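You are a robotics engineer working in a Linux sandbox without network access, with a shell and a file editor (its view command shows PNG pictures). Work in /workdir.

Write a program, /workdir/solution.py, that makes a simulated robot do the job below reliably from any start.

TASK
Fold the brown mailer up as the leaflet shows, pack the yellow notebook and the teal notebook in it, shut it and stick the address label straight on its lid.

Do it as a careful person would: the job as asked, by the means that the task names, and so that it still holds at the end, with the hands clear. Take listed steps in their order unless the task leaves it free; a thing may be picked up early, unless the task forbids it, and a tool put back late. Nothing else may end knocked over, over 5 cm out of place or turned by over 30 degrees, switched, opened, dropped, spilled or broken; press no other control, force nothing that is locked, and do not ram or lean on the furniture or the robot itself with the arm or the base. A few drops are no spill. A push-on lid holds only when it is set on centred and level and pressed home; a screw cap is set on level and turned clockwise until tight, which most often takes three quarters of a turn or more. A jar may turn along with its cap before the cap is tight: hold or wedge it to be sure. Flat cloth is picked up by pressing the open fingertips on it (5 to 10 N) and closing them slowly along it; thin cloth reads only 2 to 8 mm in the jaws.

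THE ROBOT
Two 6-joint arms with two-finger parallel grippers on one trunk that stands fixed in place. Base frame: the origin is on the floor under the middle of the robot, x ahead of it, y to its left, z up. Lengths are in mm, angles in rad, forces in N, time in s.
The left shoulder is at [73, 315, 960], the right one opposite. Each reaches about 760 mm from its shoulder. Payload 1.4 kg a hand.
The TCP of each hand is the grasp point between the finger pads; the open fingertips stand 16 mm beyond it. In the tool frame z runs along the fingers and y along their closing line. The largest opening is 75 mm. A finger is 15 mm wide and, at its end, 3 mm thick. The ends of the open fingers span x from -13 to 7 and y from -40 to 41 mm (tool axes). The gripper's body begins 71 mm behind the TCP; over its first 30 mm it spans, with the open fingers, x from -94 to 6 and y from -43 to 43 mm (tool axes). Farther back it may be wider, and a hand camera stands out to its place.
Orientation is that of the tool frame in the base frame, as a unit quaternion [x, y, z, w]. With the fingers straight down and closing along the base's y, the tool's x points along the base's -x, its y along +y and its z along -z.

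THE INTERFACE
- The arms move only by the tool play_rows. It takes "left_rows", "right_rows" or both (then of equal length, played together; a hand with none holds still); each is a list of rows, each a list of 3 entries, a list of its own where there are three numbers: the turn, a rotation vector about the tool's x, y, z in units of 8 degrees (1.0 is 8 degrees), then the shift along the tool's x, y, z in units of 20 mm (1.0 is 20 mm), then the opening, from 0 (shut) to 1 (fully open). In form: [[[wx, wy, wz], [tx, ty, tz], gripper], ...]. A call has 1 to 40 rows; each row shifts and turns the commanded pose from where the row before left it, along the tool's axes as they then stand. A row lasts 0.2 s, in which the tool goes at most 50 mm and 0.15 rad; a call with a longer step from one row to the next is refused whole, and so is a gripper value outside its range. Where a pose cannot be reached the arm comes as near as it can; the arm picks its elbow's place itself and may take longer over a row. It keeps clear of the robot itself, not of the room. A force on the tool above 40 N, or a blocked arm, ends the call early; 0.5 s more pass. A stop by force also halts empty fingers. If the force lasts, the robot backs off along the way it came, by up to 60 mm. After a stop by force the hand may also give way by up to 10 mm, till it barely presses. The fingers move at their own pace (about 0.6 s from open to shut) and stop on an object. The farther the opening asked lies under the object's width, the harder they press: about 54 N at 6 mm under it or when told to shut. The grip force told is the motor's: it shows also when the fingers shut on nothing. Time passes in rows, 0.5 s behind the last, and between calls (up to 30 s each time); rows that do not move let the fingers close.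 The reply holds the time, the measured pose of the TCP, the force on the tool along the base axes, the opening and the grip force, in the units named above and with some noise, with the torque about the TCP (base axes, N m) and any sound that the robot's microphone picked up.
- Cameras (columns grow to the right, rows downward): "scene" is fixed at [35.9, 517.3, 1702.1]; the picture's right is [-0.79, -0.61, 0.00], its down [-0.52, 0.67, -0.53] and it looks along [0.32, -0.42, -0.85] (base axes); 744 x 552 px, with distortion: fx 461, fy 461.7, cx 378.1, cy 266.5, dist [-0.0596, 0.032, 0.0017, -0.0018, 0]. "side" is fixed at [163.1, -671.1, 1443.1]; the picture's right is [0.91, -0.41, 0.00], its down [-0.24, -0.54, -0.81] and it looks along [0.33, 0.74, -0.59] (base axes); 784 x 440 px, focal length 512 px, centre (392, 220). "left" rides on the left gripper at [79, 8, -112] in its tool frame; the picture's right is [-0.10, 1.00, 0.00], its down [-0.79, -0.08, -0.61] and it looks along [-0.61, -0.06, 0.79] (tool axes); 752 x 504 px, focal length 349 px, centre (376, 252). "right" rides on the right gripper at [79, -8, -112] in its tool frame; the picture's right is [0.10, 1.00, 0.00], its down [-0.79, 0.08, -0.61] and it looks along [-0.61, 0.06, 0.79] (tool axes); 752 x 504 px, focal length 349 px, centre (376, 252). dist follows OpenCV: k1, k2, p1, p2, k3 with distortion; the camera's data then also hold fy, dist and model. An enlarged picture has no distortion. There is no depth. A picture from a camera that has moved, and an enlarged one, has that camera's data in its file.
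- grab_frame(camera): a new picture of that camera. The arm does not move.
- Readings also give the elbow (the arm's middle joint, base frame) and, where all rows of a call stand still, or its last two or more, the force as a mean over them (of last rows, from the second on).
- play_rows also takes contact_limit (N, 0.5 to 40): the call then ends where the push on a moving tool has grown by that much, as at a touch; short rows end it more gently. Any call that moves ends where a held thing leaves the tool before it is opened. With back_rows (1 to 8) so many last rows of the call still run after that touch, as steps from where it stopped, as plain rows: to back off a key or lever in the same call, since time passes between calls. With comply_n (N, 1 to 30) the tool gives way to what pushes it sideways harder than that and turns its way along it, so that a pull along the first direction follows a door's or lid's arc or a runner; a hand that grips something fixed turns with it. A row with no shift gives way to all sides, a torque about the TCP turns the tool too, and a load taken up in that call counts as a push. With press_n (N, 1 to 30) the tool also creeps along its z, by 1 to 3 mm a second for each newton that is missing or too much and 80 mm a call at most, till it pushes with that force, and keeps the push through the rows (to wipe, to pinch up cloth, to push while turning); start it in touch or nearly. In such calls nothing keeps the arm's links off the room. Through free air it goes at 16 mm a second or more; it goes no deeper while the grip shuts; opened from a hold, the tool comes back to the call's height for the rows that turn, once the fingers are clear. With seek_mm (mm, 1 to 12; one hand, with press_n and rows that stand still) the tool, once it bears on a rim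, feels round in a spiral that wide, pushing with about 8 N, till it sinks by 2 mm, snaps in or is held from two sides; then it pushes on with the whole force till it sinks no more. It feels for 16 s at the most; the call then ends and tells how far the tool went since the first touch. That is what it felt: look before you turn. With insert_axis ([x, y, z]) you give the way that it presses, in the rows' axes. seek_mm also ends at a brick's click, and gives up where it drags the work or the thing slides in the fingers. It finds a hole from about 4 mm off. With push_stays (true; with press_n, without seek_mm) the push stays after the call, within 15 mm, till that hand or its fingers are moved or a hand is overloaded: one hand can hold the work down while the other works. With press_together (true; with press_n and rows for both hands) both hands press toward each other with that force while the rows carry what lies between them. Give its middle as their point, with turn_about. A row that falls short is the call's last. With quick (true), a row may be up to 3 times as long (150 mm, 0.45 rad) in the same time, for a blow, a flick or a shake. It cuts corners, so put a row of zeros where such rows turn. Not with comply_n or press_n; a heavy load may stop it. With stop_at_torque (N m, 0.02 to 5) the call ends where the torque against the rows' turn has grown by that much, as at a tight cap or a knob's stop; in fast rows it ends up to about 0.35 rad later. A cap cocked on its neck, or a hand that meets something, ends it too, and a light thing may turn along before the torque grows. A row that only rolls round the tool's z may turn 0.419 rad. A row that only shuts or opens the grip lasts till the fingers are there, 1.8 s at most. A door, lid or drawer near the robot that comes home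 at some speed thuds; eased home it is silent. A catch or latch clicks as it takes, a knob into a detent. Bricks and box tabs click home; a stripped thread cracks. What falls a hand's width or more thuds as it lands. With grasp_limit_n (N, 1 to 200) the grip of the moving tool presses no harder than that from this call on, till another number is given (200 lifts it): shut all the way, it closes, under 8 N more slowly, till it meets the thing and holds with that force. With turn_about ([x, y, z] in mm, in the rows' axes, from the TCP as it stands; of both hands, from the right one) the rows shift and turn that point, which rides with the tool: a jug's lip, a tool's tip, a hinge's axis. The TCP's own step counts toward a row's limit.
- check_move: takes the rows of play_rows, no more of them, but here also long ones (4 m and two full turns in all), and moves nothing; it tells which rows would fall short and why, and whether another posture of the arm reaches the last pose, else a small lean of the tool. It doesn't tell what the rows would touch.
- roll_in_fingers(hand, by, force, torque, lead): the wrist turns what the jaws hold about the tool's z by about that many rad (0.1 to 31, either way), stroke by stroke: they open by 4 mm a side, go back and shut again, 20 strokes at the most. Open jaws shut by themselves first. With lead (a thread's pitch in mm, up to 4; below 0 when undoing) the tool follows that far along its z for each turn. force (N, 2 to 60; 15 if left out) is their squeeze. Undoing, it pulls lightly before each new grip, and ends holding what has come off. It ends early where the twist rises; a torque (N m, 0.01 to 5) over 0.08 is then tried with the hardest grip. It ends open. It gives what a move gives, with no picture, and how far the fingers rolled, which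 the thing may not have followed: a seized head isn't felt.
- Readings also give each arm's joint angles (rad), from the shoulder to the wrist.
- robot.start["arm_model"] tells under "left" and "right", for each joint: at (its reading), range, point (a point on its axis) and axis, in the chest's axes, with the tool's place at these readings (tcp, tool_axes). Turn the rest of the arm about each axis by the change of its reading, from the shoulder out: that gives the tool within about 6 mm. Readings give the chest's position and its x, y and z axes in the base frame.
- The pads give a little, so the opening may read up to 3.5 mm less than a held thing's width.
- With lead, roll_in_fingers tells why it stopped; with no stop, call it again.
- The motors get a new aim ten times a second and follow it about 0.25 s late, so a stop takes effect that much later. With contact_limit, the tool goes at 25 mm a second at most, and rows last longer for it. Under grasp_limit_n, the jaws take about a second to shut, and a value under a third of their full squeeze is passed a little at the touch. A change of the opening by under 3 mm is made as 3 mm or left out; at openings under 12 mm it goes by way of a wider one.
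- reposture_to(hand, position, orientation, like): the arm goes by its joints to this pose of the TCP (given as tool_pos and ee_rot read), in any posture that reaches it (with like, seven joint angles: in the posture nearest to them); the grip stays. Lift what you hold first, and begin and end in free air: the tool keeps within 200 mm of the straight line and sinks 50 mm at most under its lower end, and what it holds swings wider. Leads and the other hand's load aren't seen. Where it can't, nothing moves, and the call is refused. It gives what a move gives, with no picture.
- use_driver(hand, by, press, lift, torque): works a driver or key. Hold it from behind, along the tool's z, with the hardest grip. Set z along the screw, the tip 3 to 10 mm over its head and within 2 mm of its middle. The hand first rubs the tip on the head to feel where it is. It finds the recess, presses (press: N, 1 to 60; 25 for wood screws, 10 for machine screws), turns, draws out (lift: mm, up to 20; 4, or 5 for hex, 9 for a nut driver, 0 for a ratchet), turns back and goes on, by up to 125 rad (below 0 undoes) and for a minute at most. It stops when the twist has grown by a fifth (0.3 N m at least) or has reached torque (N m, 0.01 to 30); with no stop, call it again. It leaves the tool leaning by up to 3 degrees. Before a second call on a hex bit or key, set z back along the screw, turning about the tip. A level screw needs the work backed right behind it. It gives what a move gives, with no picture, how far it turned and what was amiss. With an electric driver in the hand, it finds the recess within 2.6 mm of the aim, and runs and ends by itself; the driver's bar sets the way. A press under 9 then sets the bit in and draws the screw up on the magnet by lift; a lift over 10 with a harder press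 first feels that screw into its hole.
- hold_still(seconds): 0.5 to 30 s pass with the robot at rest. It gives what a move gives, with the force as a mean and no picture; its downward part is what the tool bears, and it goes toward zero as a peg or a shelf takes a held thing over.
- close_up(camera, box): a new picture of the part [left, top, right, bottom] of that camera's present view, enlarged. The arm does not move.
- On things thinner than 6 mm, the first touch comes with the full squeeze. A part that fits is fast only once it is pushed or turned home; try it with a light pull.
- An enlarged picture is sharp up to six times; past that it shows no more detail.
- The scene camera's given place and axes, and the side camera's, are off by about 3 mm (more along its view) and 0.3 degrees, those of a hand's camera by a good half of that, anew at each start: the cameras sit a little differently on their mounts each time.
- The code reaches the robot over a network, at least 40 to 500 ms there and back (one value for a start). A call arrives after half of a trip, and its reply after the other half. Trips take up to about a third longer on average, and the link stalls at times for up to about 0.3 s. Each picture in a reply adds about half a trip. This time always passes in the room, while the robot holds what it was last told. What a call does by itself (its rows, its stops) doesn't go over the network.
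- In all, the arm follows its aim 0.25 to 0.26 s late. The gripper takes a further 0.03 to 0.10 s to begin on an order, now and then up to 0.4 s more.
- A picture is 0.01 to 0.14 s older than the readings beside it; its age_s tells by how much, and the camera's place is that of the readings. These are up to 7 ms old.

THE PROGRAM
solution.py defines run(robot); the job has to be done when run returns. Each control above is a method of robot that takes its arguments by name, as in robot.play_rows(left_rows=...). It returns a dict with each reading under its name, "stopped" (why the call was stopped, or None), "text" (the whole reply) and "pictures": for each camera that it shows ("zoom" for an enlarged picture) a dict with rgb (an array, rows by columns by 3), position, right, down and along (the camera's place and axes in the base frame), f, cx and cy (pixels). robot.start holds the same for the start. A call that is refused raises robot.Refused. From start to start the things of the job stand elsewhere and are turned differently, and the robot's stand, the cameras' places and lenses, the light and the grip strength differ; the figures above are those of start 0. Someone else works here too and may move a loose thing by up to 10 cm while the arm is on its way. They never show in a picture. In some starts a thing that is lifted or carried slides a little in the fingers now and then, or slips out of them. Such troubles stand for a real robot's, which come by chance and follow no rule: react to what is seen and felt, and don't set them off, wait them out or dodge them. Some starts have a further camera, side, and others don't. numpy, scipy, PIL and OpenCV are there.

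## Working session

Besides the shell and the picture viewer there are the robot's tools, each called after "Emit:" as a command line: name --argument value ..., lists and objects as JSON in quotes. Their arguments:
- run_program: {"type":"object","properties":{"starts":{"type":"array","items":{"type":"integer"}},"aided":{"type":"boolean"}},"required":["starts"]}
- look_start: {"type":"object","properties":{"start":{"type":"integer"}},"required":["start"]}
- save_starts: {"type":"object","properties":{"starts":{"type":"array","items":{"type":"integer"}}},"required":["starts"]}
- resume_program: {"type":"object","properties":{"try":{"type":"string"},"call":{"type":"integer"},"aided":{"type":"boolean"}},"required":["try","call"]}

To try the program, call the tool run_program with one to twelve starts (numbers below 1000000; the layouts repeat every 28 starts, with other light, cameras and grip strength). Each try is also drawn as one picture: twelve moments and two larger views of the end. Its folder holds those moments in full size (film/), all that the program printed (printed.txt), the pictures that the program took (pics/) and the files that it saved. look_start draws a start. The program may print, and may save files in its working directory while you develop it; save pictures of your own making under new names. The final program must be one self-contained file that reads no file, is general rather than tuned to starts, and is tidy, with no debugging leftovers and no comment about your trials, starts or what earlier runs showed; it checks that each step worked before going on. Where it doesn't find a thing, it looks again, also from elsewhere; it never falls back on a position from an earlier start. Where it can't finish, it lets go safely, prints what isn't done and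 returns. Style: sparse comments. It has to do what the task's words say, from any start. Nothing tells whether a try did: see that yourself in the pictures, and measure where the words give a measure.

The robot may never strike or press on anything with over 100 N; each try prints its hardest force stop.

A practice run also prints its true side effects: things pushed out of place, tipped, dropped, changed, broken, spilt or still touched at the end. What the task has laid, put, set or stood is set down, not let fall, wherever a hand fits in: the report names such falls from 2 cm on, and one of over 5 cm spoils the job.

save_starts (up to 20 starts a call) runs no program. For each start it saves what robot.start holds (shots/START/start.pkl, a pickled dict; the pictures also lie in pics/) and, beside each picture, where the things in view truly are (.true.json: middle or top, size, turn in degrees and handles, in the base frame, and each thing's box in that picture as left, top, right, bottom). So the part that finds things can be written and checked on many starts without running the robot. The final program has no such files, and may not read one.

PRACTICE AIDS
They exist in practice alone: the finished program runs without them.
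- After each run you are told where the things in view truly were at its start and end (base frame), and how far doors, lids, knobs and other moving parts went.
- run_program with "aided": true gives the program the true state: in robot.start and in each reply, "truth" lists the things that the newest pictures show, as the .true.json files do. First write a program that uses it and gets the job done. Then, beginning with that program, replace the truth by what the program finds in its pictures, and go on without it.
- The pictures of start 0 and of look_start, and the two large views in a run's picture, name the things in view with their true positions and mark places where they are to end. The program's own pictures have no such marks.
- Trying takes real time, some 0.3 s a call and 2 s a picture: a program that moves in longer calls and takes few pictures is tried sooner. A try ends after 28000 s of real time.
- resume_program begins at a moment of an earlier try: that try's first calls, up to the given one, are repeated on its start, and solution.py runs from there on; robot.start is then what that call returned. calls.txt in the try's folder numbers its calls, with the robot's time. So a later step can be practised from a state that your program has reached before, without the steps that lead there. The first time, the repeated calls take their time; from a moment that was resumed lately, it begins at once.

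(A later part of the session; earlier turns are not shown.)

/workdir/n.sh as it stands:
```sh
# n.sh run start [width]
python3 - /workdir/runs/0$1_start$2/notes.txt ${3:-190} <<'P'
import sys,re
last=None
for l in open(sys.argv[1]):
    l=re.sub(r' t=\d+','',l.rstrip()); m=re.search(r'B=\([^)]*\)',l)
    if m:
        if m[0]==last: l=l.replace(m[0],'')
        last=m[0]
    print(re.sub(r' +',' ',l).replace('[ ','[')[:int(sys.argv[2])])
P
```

```bash
cd /workdir && bash n.sh 63 1 170 | tail -n +151 | grep -v '^sweep\|^fit .* 20.0$'
```

```text
rolled #340 B=(407.8,-58.0,-90.0) bearL=90 innerL=11 topL=88 outerL=90 |l e=[0.4 -3.9 -2.4] F=[0.3 0.2 -2.6] w=52
wiped #341 innerL=52 topL=98 outerL=89 fearL=90 |l e=[0.6 2.7 5. ] F=[0.3 0.3 -2.9] w=29
tilt 0 0 #343 innerL=95 topL=74 outerL=90 |l e=[5.3 1.1 4.7] F=[-0.7 -0. -0.5] w=15
tilt 0 -3 #344 B=(407.8,-57.8,-90.0) innerL=110 topL=70 |l e=[1.5 2.1 5. ] F=[0. 0.7 0.9] w=9
tilt 6 0 #345 innerL=106 topL=74 |l e=[2.7 2.3 5.2] F=[-1. -0.2 1.1] w=10
 [346] heard: click .. heard: click, click
tilt 12 5 #346 innerL=100 topL=81 |l e=[3.1 0.3 3.1] F=[-0.9 0. -3.5] w=12
ridge #351 innerL=99 |l e=[-4. -6.3 -3.9] F=[-0. 0.7 -14.9] w=0
look q=0.70 n=535 risc err: x+1.2 y+1.1 front-2.6 tuck-5.1 wingR-7.2 #358 B=(407.6,-57.7,-89.9) front=91
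== pack the teal notebook 0 #359 real=1635 cpu=130
settle [408.8 -56.6 -89.8] 10 -> None 0 1
found notebook holder #364 [552.2 246.2 761.5] -3.7 [0.7, 0.14] teal [-0.7 1.8 0. ] yellow [-1. 1.7 0. ]
found notebook holder #366 [553.2 246.1 761.5] -3.7 [0.69, 0.14, 0.33] teal [0.3 1.8 0. ] yellow [-0. 1.6 0. ]
found notebook holder #369 [553.2 246.1 761.5] -3.7 [0.69, 0.14, 0.33, -0.06] teal [0.3 1.8 0. ] yellow [-0. 1.6 0. ]
found notebook holder #371 [553.2 246.1 761.5] -3.7 [0.69, 0.14, 0.33, -0.06, 0.0] teal [0.3 1.8 0. ] yellow [-0. 1.6 0. ]
found notebook holder #373 [553.2 246.1 761.5] -3.7 [0.69, 0.14, 0.33, -0.06, 0.0, 0.69] teal [0.3 1.8 0. ] yellow [-0. 1.6 0. ]
found notebook holder #375 [553.2 246.1 761.5] -3.7 [0.69, 0.14, 0.33, -0.06, 0.0, 0.69, 0.37] teal [0.3 1.8 0. ] yellow [-0. 1.6 0. ]
gripped [-276.5 143.1 53.5] tilt89 #378 B=(407.7,-57.6,-90.0) |l e=[-1.1 -3.6 -2.2] F=[-0.5 -0.2 1.3] w=6
above [1. 8.1 96.5] tilt129 #381 B=(407.6,-57.6,-90.1) |l e=[-3.3 -5. -5.6] F=[-0.2 -0.1 1.1] w=6
rung 8 [1.1 22.1 40.5] tilt129 #383 B=(407.7,-57.7,-90.0) |l e=[-3. -1.8 -2.4] F=[-0.2 -0.7 0.9] w=14
rung 3.5 [1.1 21.1 39.5] tilt130 #384 B=(407.6,-57.6,-90.1) |l e=[-2.7 -1.9 -0.8] F=[0.4 0.2 -0.3] w=30
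rung -15.5 [1. 17.1 30.5] tilt147 #385 B=(407.7,-57.7,-90.0) |l e=[-1.5 -1.5 -0.5] F=[-0.2 -0.3 0.6] w=50
rung -22 [1. 16.1 21.5] tilt160 #386 B=(408.7,-57.9,-90.1) |l e=[-2.5 -4.1 -1.6] F=[-0.2 -0. 0.8] w=58
rung -26 [1. 17.1 13.5] tilt170 #387 B=(411.3,-58.2,-90.3) |l e=[-2.6 -2.8 3.9] F=[0.7 0.7 -1.3] w=62
rung -39 [2. 15.1 5.5] tilt180 #388 B=(410.3,-58.2,-89.8) |l e=[-1.1 2.1 2.3] F=[-0.1 -0.6 0.3] w=62
rung -39 [2. 15.1 5.5] tilt180 #389 |l e=[-1.4 -0.7 -0.7] F=[0.1 -0.1 0.3] w=62
packed teal 0.9820003
look q=0.71 n=417 risc err: front-2.3 wingR-4.9 #394 B=(410.1,-58.4,-90.0)
== pack the yellow notebook 0 #395 real=1711 cpu=137
settle [410.6 -58. -89.7] 11 -> None 1 1
found notebook holder #400 [556.8 240.8 761.5] -3.7 [0.54, 0.63] yellow [4.1 -5.4 0. ]
gripped [-330.6 146.1 53.5] tilt91 #403 B=(409.9,-58.2,-90.0) |l e=[-2. -0.7 -2.4] F=[0.2 -0.3 0.8] w=6
above [-5.3 9.4 110.5] tilt129 #405 B=(410.3,-58.2,-89.8) |l e=[-5.8 -1.4 -2.3] F=[0.8 2.1 -1.5] w=6
rung 8 [-4.2 22.4 47.5] tilt130 #407 B=(410.1,-58.3,-89.9) |l e=[-1.1 -2.4 -2.7] F=[0.3 0.3 0.3] w=14
rung 3.5 [-4.2 22.4 45.5] tilt132 #408 B=(410.3,-58.2,-89.8) |l e=[-1.3 -2.9 -2.4] F=[-0. -0.1 0.2] w=30
rung -15.5 [-4.3 18.4 36.5] tilt148 #409 B=(410.1,-58.3,-89.9) |l e=[-1.3 -1.7 -1.1] F=[-0. -0.2 0.4] w=50
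rung -22 [-4.3 15.4 29.5] tilt158 #410 B=(410.3,-58.2,-89.7) |l e=[-1.3 -2.8 0. ] F=[0.4 0.6 -0.6] w=58
rung -26 [-4.3 15.4 19.5] tilt171 #411 B=(411.3,-58.4,-89.8) |l e=[-1.5 -3.8 -0.8] F=[0.1 0.4 0. ] w=61
rung -39 [-4.3 14.4 12.5] tilt180 #412 B=(411.2,-58.5,-89.9) |l e=[0.2 -0. 2.4] F=[-0.1 -0.1 -0.1] w=61
rung -39 [-4.3 14.4 12.5] tilt180 #413 |l e=[-0.1 -0.3 0.2] F=[-0.3 -0.3 0.5] w=61
packed yellow 0.6016901
look q=0.75 n=365 risi err: y+2.1 front-4.2 tuck-3.7 wingR-4.4 wingL-1.9 #418 B=(411.4,-58.5,-89.9)
== fold a wing of the lid 0 #419 real=1769 cpu=139
settle [411.5 -56.4 -90.2] 11 -> None 1 1
fit right [-35.5 -11.8 63.1 35.4 283.9] 19.7
glance 174/243 y-1.3 front+3.1
gripped #426 wingL=-2 |l e=[-1.6 0.4 0.7] F=[0.5 0.3 -0.5] w=2
twisted #427 B=(411.3,-58.3,-89.7) wingL=110 lid=-0 |l e=[1.5 -0.7 0.5] F=[-0.7 0. -0.2] w=2
look q=0.73 n=437 lesc err: front-3.4 lid-2.5 tuck-4.8 #433 wingL=61
arc #435 B=(411.7,-58.4,-90.0) wingL=93 |l e=[9. -5.7 5. ] F=[2.1 0.6 -0.9] w=40
arc #436 B=(416.2,-60.6,-92.9) wingL=96 |l e=[-0.4 -1.4 4.7] F=[4. 0.7 -2.6] w=40
wiped #437 B=(420.9,-63.7,-96.3) wingL=101 |l e=[-10.8 6.8 3.9] F=[5.6 1. -4.1] w=40
nipped #439 lid=1 |l e=[-11.2 7.3 3.5] F=[4.9 0.7 -4. ] w=40
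look q=0.69 n=616 lesc err: y+1.5 front-2.3 #447 B=(421.1,-63.4,-96.2) wingL=61 back=91
== fold a wing of the lid 1 #447 real=1907 cpu=148
settle [421.9 -61.9 -96. ] 19 -> [400 0 270] 3 2
gripped #450 B=(424.7,-64.0,-95.2 z763 t2) front=92 |l e=[-0.5 2.2 1.2] F=[0.4 0. -1.9] w=3
look q=0.71 n=624 lesc err: x+2.2 y+3.1 front-2.4 lid+2.3 #456 B=(403.5,-6.5,-90.9)
settle [405.6 -3.3 -90.6] 3 -> None -7 3
arc #462 B=(403.5,-6.5,-91.0) wingL=107 lid=-1 front=91 |l e=[7.9 -3.8 6.5] F=[3.9 1.5 -1.9] w=35
arc #463 wingL=132 lid=0 |l e=[-1.6 -1.3 5.2] F=[4.9 1.1 -2.8] w=20
wiped #464 wingL=151 lid=-1 back=90 |l e=[-6.5 2. 2.4] F=[3.7 0.9 -2.4] w=20
nipped #466 |l e=[-6.6 1.7 2.3] F=[3.5 1. -2.6] w=20
look q=0.71 n=578 lesc err: y-0.9 front-2.1 tuck-7.9 #474 B=(403.5,-6.5,-90.9) wingL=90
== fold a wing of the lid 0 #475 real=2001 cpu=159
settle [404. -7.4 -90.6] 3 -> None -7 1
glance 201/258 x+1.4 y+2.1
gripped #482 B=(403.5,-6.6,-90.9) |r e=[2.6 -0.4 -2.6] F=[0. -0. 0.1] w=2
twisted #483 wingR=110 |r e=[0.1 -3. -2.3] F=[0.8 -1. 0.7] w=2
look q=0.78 n=456 risc err: front-5.8 #489 wingR=61
arc #491 lid=-2 wingR=114 |r e=[-7.8 -2.9 4.4] F=[-2.6 0.4 -0.9] w=35
arc #492 lid=-0 wingR=144 |r e=[-1.4 -0.6 3.7] F=[-2.8 0. -1.2] w=20
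wiped #493 B=(403.7,-6.6,-90.8) wingR=155 |r e=[4.1 0.4 1.7] F=[-2.5 0.7 -1.4] w=20
nipped #495 B=(404.3,-6.6,-91.0) |r e=[3.6 0.1 1.5] F=[-1.8 0.6 -1.1] w=20
look q=0.68 n=572 risc err: y+1.7 front-2.9 tuck-5.9 wingR-31.8 OVERRIDE #503 B=(404.3,-6.5,-90.9) lid=-2 wingR=92
== bend the tuck flap 0 #504 real=2110 cpu=164
settle [404.3 -6.5 -90.9] 3 -> None -7 1
fit left [-28.7 -7.8 70.2 40.2 309.7] 13.6
glance 104/166 y+1.6 wingR-2.4
gripped #512 B=(404.3,-6.6,-91.0) |r e=[3.9 -0.1 -3.3] F=[0.6 -0.6 1.3] w=2
twisted #513 tuck=86 lid=-4 back=88 |r e=[4.6 0.7 1.3] F=[-0.6 2.4 -0.9] w=2
look q=0.71 n=676 risi err: front-2.4 #522 B=(404.3,-6.5,-90.9) tuck=47 lid=1 back=90
== fold the tuck flap 0 #523 real=2180 cpu=167
settle [403.9 -5.9 -90.8] 3 -> None -7 1
glance 132/151 y+1.2
arc #526 tuck=114 lid=10 |r e=[1.5 -16.2 -12.6] F=[1.8 0.5 -4.2] w=38
 [527] stopped in r .. stopped in row 6 (right hand): the held thing left the tool; the commanded pose is now the measured one
arc #528 tuck=142 lid=7 |r e=[2.2 -11.6 -3.3] F=[-1. 2. -5.8] w=22
wiped #529 tuck=160 lid=3 |r e=[-0.8 -0.9 5.4] F=[-1.1 1. -3.2] w=22
nipped #531 B=(416.2,-6.5,-90.1) tuck=172 lid=11 |r e=[-1.7 -6.6 4.2] F=[-1.6 2.5 -3.5] w=7
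resync right [-2.3 -1. 0.6]
look q=0.70 n=688 lesi err: y-1.3 front-1.9 #538 B=(413.3,-8.1,-91.3) tuck=104 lid=2
== shut the lid 0 #539 real=2240 cpu=168
settle [414.1 -9.4 -91.2] 7 -> None -3 1
glance 96/129 x+1.1 front-3.7 back-2.3 lid+4.9
lid 17 #544 B=(412.6,-8.4,-91.6) tuck=119 lid=10 back=92 |r e=[5.7 4.8 -7.1] F=[-0.1 -0.6 -2.6] w=29
lid 32 #545 B=(411.7,-8.5,-91.8) tuck=121 lid=20 |r e=[4.9 13. 1.4] F=[-0.9 -1. -3.9] w=28
lid 47 #546 B=(408.6,-8.1,-92.2) tuck=124 lid=35 |r e=[3. 9.5 3. ] F=[-1.5 -0.3 -5.7] w=28
lid 62 #547 tuck=119 lid=58 |r e=[3.2 1. -0.3] F=[-0.7 0.5 -4.5] w=28
lid 77 #548 tuck=104 lid=76 |r e=[2.7 0.8 -2.1] F=[-0.6 0.3 -3.8] w=33
lid 92 #549 tuck=103 lid=90 front=89 |r e=[2.5 2.5 2.9] F=[-1.5 1.3 -7.3] w=37
pressed #551 |r e=[3.1 0.5 1. ] F=[-0.6 0.8 -15. ] w=37
look q=0.71 n=349 lesi err: front+2.8 back-2.6 lid+2.0 #556 B=(408.5,-7.8,-92.1) lid=56
== shut the lid 1 #556 real=2310 cpu=170
settle [409. -7.1 -92.1] 5 -> None -5 1
lid 63 #560 B=(409.2,-8.6,-91.9) lid=69 |r e=[6.4 -3. -7.9] F=[0.1 0.4 -1.6] w=28
lid 69 #561 lid=74 |r e=[6. -1.8 -7.3] F=[-0.3 0.3 -2. ] w=28
lid 75 #562 lid=76 |r e=[6.6 0.1 -7.4] F=[0. -0.3 -0.1] w=31
lid 81 #563 lid=80 |r e=[6.6 3.2 -5.4] F=[-0.3 -0.3 -1.4] w=34
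lid 86 #564 lid=86 |r e=[5.7 3.5 -5.2] F=[-0.7 -0.6 -2.3] w=37
lid 92 #565 lid=91 |r e=[5.9 4. -2.9] F=[-1.2 -0.4 -3.5] w=37
pressed #567 tuck=104 |r e=[6.4 1.8 -4.2] F=[-0.6 -0.7 -11.1] w=37
look q=0.75 n=380 lesi unsure err: x-2.1 y-1.2 back-2.1 #572 B=(409.3,-8.6,-92.0) lid=90
look q=0.71 n=625 lesiri err: #574 B=(409.2,-8.7,-92.1)
== stick the label on 0 #575 real=2368 cpu=173
settle [409.5 -9.2 -91.9] 6 -> None -4 1
found label #580 [429.3 -349.3 761.5] -123.7 [0.83, 0.85] err [2.4 0.3 0. ] 0.3
fit right [18.4 -10.4 33.3] 14.2
found label near #582 [427.7 -348.8 763.1] -124.1 [0.45] err [0.8 0.8 1.6] -0.1
gripped L[340.3 29.1 78.5] yaw-32 tilt0 #585 B=(409.2,-8.6,-91.9) |r e=[-0.8 2.7 0.2] F=[-0.6 -0.7 -0.5] w=0
peeled L[327.8 11.6 135.5] yaw-32 tilt24 #586 |r e=[-0.2 5.3 0.6] F=[-2. -4. -0.6] w=0
above L[3.5 15.8 98.5] yaw-0 tilt39 #587 |r e=[0.3 6.1 0.1] F=[0.1 -2.8 0.5] w=0
found label held #589 [422.1 -12.1 865.6] -89.8 [0.84] err [-2.8 0.5 5.6] 2.2
glance 42/42 y+1.0
down 55 L[-0.7 21.1 82.5] yaw-2 tilt39 #594 B=(408.8,-8.6,-91.9) tuck=104 lid=91 |r e=[-1.9 5.1 1. ] F=[-0.4 -2.2 0.9] w=0
down 35 L[1.3 21.1 68.5] yaw-2 tilt26 #595 |r e=[-0.1 8. 0.2] F=[-0.3 -3. 0.8] w=0
down 20 L[0.5 15.1 61.5] yaw-2 tilt15 #596 |r e=[-0.6 6.1 0.9] F=[-0.3 -2. 0.6] w=0
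down 5 L[1.5 14.4 54.5] yaw-2 tilt3 #597 B=(408.6,-8.6,-91.9) |r e=[0.1 7.9 4.8] F=[-0.6 -2.5 0.6] w=0
let go L[1.4 12.4 48.5] yaw-2 tilt3 #603 B=(408.6,-7.6,-92.5) |r e=[-0.1 7.9 -0.4] F=[0.1 -3.5 0.5] w=15 |l e=[-2.7 -1.8 -3.5] F=[0.2 0.1 -5.9] w=0
dabbed L[2.2 12.4 51.5] yaw-2 tilt2 #608 B=(399.6,-6.9,-92.2) lid=87 |l e=[-2. 1.7 -2.5] F=[0.2 -0.5 1.5] w=34
look q=0.65 n=415 lesi err: x+2.9 front+3.1 back-2.7 lid+4.4 #612 B=(399.6,-7.1,-92.2) lid=57
found label stuck #614 [417.4 -11.9 811. ] -92.1 [0.62, 4.75, 13.34, 0.0] err [-3.5 -2.3 -25. ] 1.9
Not done well: the label is off the middle of the lid, or askew.
look q=0.79 n=284 lesc err: x-1.6 y-1.9 back-4.2 lid+5.4 #618 B=(399.7,-6.9,-92.3)
== shut the lid 0 #619 real=2550 cpu=182
settle [398.1 -8.8 -92. ] 3 -> None -7 1
glance 56/58 x-1.0 y+1.1 lid-2.6
lid 67 #624 B=(401.2,-7.5,-91.9) lid=71 |r e=[5.4 -1.4 -8.7] F=[0.2 0.1 -1. ] w=28
lid 72 #625 lid=74 |r e=[5.1 0.4 -5.4] F=[0.1 -0.2 -0.9] w=28
lid 77 #626 lid=75 |r e=[5.5 2.5 -4.7] F=[-0.2 -0.4 -1. ] w=32
lid 82 #627 lid=80 |r e=[5.3 3.3 -3.7] F=[-0.3 -0.3 -1.7] w=36
lid 87 #628 lid=87 |r e=[4.9 3.1 -6.2] F=[-0.4 -0.5 -1.7] w=36
lid 92 #629 lid=91 |r e=[5.3 3.5 -5.6] F=[-0.7 -0.4 -2.5] w=36
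pressed #631 tuck=104 |r e=[5.5 1.5 -7. ] F=[-0.2 -0.9 -10. ] w=36
look q=0.72 n=413 risi unsure err: #636 lid=90
look q=0.70 n=676 risile err: #638 B=(401.1,-7.6,-91.9)
== END 0 #641 real=2612 cpu=184
L[1.5 12.7 48.5] yaw-1 tilt1[-0.6 7.1 5.5] tilt180[-5.6 7.9 12.5] tilt180 #641 B=(401.3,-7.6,-92.0)
```

```bash
cd /workdir; wc -l core.py model.py vis.py arm.py solid.py plan.py track.py sight.py bench.py fold.py job.py dev.py st.py mk.py; ls runs | tail -12
```

```text
   120 core.py
    37 model.py
   151 vis.py
   177 arm.py
    91 solid.py
   173 plan.py
   304 track.py
   211 sight.py
   309 bench.py
   333 fold.py
   343 job.py
   124 dev.py
     1 st.py
    13 mk.py
  2387 total
059_start19
060_start19
061_start19
062_start19
063_start0
063_start1
063_start12
063_start13
063_start18
063_start19
063_start21
063_start26
```

```bash
cd /workdir; cat core.py arm.py
```

```text
import contextlib
import copy
import re

import numpy as np
import cv2
from scipy.ndimage import grey_erosion
from scipy.spatial import ConvexHull
from scipy.spatial.transform import Rotation as Rot

np.set_printoptions(precision=1, suppress=True, linewidth=200)
HANDS = ('left', 'right')
X, Y, Z = np.eye(3)
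TIP = np.array([0, 0, 16.])
TABLE = 760.0
RANDOM = np.random.default_rng(1)


class Stuck(Exception):
    pass


def other(hand):
    return HANDS[hand == 'left']


def unit(v):
    v = np.asarray(v, float)
    return v / np.linalg.norm(v)


def rot(v):
    return cv2.Rodrigues(np.asarray(v, float))[0]


def rotvec(R):
    return Rot.from_matrix(R).as_rotvec()


def pose(R=None, p=None):
    T = np.eye(4)
    if R is not None:
        T[:3, :3] = R
    if p is not None:
        T[:3, 3] = p
    return T


def inv(T):
    return pose(T[:3, :3].T, -T[:3, :3].T @ T[:3, 3])


def apply(T, P):
    return np.asarray(P, float) @ T[:3, :3].T + T[:3, 3]


def hinge(point, axis, angle):
    R = rot(np.asarray(axis, float) * angle)
    return pose(R, point - R @ point)


def aim(z, x):
    """Tool orientation with the fingers along z and the camera side toward x."""
    z = unit(z)
    x = unit(x - np.dot(x, z) * z)
    return np.column_stack([x, np.cross(z, x), z])


def blend(A, B, s):
    return pose(A[:3, :3] @ rot(s * rotvec(A[:3, :3].T @ B[:3, :3])), A[:3, 3] + s * (B[:3, 3] - A[:3, 3]))


def wrap(a):
    return (a + np.pi) % (2 * np.pi) - np.pi


class Chain:
    """Kinematics of one arm; joint vectors have six entries."""
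    REST = np.array([0, 0, np.pi / 2, np.pi / 2, np.pi / 2, 0])
    LO = np.array([-2.583, -1.536, 0.035, -1.536, 0.035, -2.059])
    HI = np.array([3.019, 2.059, 3.054, 1.536, 3.107, 2.059])

    def __init__(self, hand):
        s = self.s = 1 if hand == 'left' else -1
        self.base = np.array([60., 300 * s, 960])
        self.points = self.base + np.array([[0, 0, 0], [20, 0, 0], [20, 0, 264], [265, 0, 324], [265, 0, 250], [265, 0, 250.]])
        self.axes = np.array([-s * Z, Y, Y, Y, s * X, s * Z])
        self.tool = pose(np.diag([-1., 1, -1]), self.base + [221, 0, 83.7])

    def links(self, q):
        T, out = np.eye(4), []
        for p, a, d in zip(self.points, self.axes, q - self.REST):
            T = T @ hinge(p, a, d)
            out.append(T)
        return out

    def fk(self, q):
        return self.links(q)[-1] @ self.tool

    def ik(self, T):
        x, z = T[:3, 0], T[:3, 2]
        w = T[:3, 3] - 166.3 * z - 44 * x - self.base
        az = np.arctan2(w[1], w[0])
        e, n = np.array([np.cos(az), np.sin(az), 0]), np.array([-np.sin(az), np.cos(az), 0])
        pitch = np.arctan2(-z @ e, -z[2])
        side = np.arcsin(np.clip(z @ n, -1, 1))
        r, h = w @ e + 74 * np.sin(pitch) - 20, w[2] + 74 * np.cos(pitch)
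        a, b, d = 264., np.hypot(245, 60), np.hypot(r, h)
        bend = np.arccos(np.clip((d * d - a * a - b * b) / (2 * a * b), -1, 1))
        q2 = np.arctan2(r, h) - np.arctan2(b * np.sin(bend), a + b * np.cos(bend))
        q3 = bend + np.arctan2(60, 245)
        q = np.array([-self.s * az, q2, q3, wrap(pitch + np.pi - q2 - q3), np.pi / 2 + self.s * side, 0])
        R = self.fk(q)[:3, :3]
        q[5] = -self.s * np.arctan2(x @ R[:, 1], x @ R[:, 0])
        return q, d - (a + b)

    def margin(self, T):
        """Least distance to a joint's end in rad; negative where the pose is out of reach."""
        q, over = self.ik(T)
        return min(np.min(q - self.LO), np.min(self.HI - q), -over / 100)


class Arm(Chain):
    """An arm with a model of how its true pose differs from its readings."""
    MASS = np.array([0, 1.47, 0.98, 0.47, 0.4, 0.65])
    CENTRES = np.array([[0, 0, 0], [20, 0, 132], [142, 0, 318], [285, 0, 270], [265, 0, 240], [262, 0, 175.]])
    FLEX = np.radians([0, 0.07, 0.08, 0.38, 0.9, 0])
    PLAY = np.radians([0.135, 0.02, 0, 0, 0, 0.035])
    STIFF = np.array([80, 80, 80, 10, 10, 10.])
    DRAG = np.radians([0.17, 0.35, 0.25, 0.15, 0.2, 0.22])
    SIGMA = np.r_[np.radians([1.2, 1, 1, 2.5, 2.5, 2.5, 1.2, 1.2, 0.01]), 6, 6, 4, np.radians([0.15] * 3), 2, 2, 2]

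    def __init__(self, hand, reading):
        super().__init__(hand)
        self.hand = hand
        self.errors = np.zeros(18)
        self.way = np.zeros(6)
        self.q = None
        self.update(reading)
        self.cmd, self.grip, self.push, self.lead = self.read.copy(), 1.0, np.zeros(3), np.zeros(6)
        self.goal, self.load, self.tip, self.unsure = None, [], TIP, False
        s = self.s
        self.mount = pose(aim([-0.6087, -0.0609 * s, 0.7911], [-0.0995 * s, 0.995, 0]), [79.1, 7.9 * s, -112.5])

    def update(self, reading):
        h = self.hand
        q = np.delete(reading[h + '_joint angles'], 2)
        self.read = self.fk(q)
        self.width = reading[h + '_gripper_width']
        if self.q is not None:
            self.way = np.clip(self.way + (q - self.q) / 0.003, -1, 1)
        self.q = q

    def sag(self, q):
        links = np.array(self.links(q))
        R, t = links[:, :3, :3], links[:, :3, 3]
        at = np.einsum('nij,nj->ni', R, self.points) + t
        centres = np.einsum('nij,nj->ni', R, self.base + self.CENTRES) + t
        mass = np.cumsum(self.MASS[::-1])[::-1]
        moment = np.cumsum((centres * self.MASS[:, None])[::-1], 0)[::-1] - mass[:, None] * at
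        return self.FLEX * 9.81e-3 * (np.cross(moment, -Z) * np.einsum('nij,nj->ni', R, self.axes)).sum(1)

    def stand(self, errors):
        return nudge(pose(None, self.base), errors[6:12]) @ pose(None, -self.base)

    def loaded(self):
        return self.q + self.sag(self.q) - self.PLAY * self.way

    def true(self, q=None, errors=None):
        """The tool's true pose for loaded joint angles (the present ones if none are given)."""
        e = self.errors if errors is None else errors
        return self.stand(e) @ self.fk((self.loaded() if q is None else q) + e[:6])

    def bent(self):
        """The tool's true pose while it bears on something."""
        return self.true(self.loaded() - self.FLEX * self.STIFF * (self.ik(self.cmd)[0] - self.q - self.DRAG * self.way))

    def camera(self, q=None, errors=None):
        return nudge(self.true(q, errors) @ self.mount, (self.errors if errors is None else errors)[12:])

    def joints_for(self, T):
        q = self.ik(inv(self.stand(self.errors)) @ T)[0] - self.errors[:6]
        return q - self.sag(q)

    def command(self, q, push, lead):
        """The pose to command so that the joints come to q while the fingertips push with a force."""
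        q = q + self.DRAG * lead
        if push.any():
            links = self.links(q)
            tip = apply(links[-1] @ self.tool, self.tip)
            torque = [np.cross(T[:3, :3] @ a, tip - apply(T, p)) @ push / 1000 for T, a, p in zip(links, self.axes, self.points)]
            q = q + (1 / self.STIFF + self.FLEX) * torque
        return self.fk(q)

    def slack(self, T):
        T = inv(self.stand(self.errors)) @ T
        q, over = self.ik(T)
        q = q - self.errors[:6]
        return min(np.min(q - self.LO), np.min(self.HI - q), q[2] - 0.55, -over / 100 + 0.5)


class Rig:
    """Moves both arms along paths of true poses."""

    def __init__(self, robot):
        self.robot, self.reply, self.clicks = robot, robot.start, 0
        self.arms = {h: Arm(h, robot.start) for h in HANDS}

    def __getitem__(self, hand):
        return self.arms[hand]

    def send(self, aims, **options):
        """aims: per hand, one (commanded pose, opening) for each row."""
        while all(aims.values()):
            rows = {}
            for h, seq in aims.items():
                arm, rows[h + '_rows'] = self[h], []
                for T, g in seq[:40]:
                    D = inv(arm.cmd) @ T
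                    rows[h + '_rows'].append([(rotvec(D[:3, :3]) / np.radians(8)).tolist(), (D[:3, 3] / 20).tolist(), float(g)])
                    arm.cmd, arm.grip = T, g
            idle = {h: arm.read for h, arm in self.arms.items() if h not in aims}
            self.take(self.robot.play_rows(**rows, **options))
            stop = self.reply['stopped']
            if not stop:
                aims = {h: seq[40:] for h, seq in aims.items()}
                continue
            told = {h: (arm.cmd, arm.grip) for h, arm in self.arms.items()}
            for h, arm in self.arms.items():
                arm.cmd, arm.unsure = idle.get(h, arm.read).copy(), arm.unsure or h in aims
            row = re.search(r'row (\d+)', stop)
            if row and 'left the tool' in stop and not any(arm.load for arm in self.arms.values()):
                aims = self.resumed({h: seq[min(int(row[1]), len(seq)) - 1:] for h, seq in aims.items()}, told)
                continue
            for arm in self.arms.values():
                arm.goal, arm.push = None, np.zeros(3)
            raise Stuck(stop)

    def resumed(self, rest, told):
        """A stop sets both hands' commands to where they are; these aims lead back and go on."""
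        count, steps = len(next(iter(rest.values()))), 1
        rest = {h: rest.get(h, [told[h]] * count) for h in HANDS}
        for h, arm in self.arms.items():
            D = inv(arm.cmd) @ rest[h][0][0]
            steps = max(steps, int(max(np.linalg.norm(D[:3, 3]) / 25, np.linalg.norm(rotvec(D[:3, :3])) / 0.1)) + 1)
        return {h: [(blend(self[h].cmd, seq[0][0], k / steps), seq[0][1]) for k in range(1, steps)] + seq for h, seq in rest.items()}

    def take(self, reply):
        self.reply = reply
        self.clicks += str(reply.get('heard')).count('click')
        for arm in self.arms.values():
            arm.update(reply)

    def drive(self, plans, rest=0, **options):
        """plans: per hand, one (joint angles, opening, push) for each row."""
        aims = {}
        for h, plan in plans.items():
            arm, aims[h] = self[h], []
            before = arm.q
            for q, opening, push in plan:
                arm.lead = np.clip(arm.lead + (q - before) / 0.003, -1, 1)
                aims[h].append((arm.command(q, push, arm.lead), opening))
                before, arm.push = q, push
            aims[h] += aims[h][-1:] * rest
        self.send(aims, **options)

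    def follow(self, paths, step=12.0, turn=0.1, rest=0, **options):
        """paths: per hand, equally many stations (true pose[, opening[, push]]); the way between them is straight."""
        now = {h: (self[h].true() if self[h].goal is None else self[h].goal, self[h].grip, self[h].push) for h in paths}
        plans = {h: [] for h in paths}
        for stations in zip(*paths.values()):
            goal = {}
            for h, s in zip(paths, stations):
                s = (s if isinstance(s, tuple) else (s,)) + (None, None)
                goal[h] = tuple(old if new is None else np.asarray(new, float) for old, new in zip(now[h], s))
            n = 1
            for h in paths:
                D = inv(now[h][0]) @ goal[h][0]
                n = max(n, np.linalg.norm(D[:3, 3]) / step, np.linalg.norm(rotvec(D[:3, :3])) / turn,
                        np.linalg.norm((goal[h][2] - now[h][2]) / [1.4, 1.4, 3.5]))
            n = int(np.ceil(n - 1e-3))
            for h in paths:
                (A, ga, fa), (B, gb, fb) = now[h], goal[h]
                plans[h] += [(self[h].joints_for(blend(A, B, s)), ga + (gb - ga) * s, fa + (fb - fa) * s) for s in np.arange(1, n + 1) / n]
            now = goal
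        for h in paths:
            self[h].goal = now[h][0]
        self.drive(plans, rest, **options)

    def go(self, hand, *stations, **options):
        self.follow({hand: stations}, **options)

    def jaws(self, hand, opening, **options):
        self.send({hand: [(self[hand].cmd, opening)]}, **options)

    def wait(self, seconds):
        self.take(self.robot.hold_still(seconds=seconds))
```

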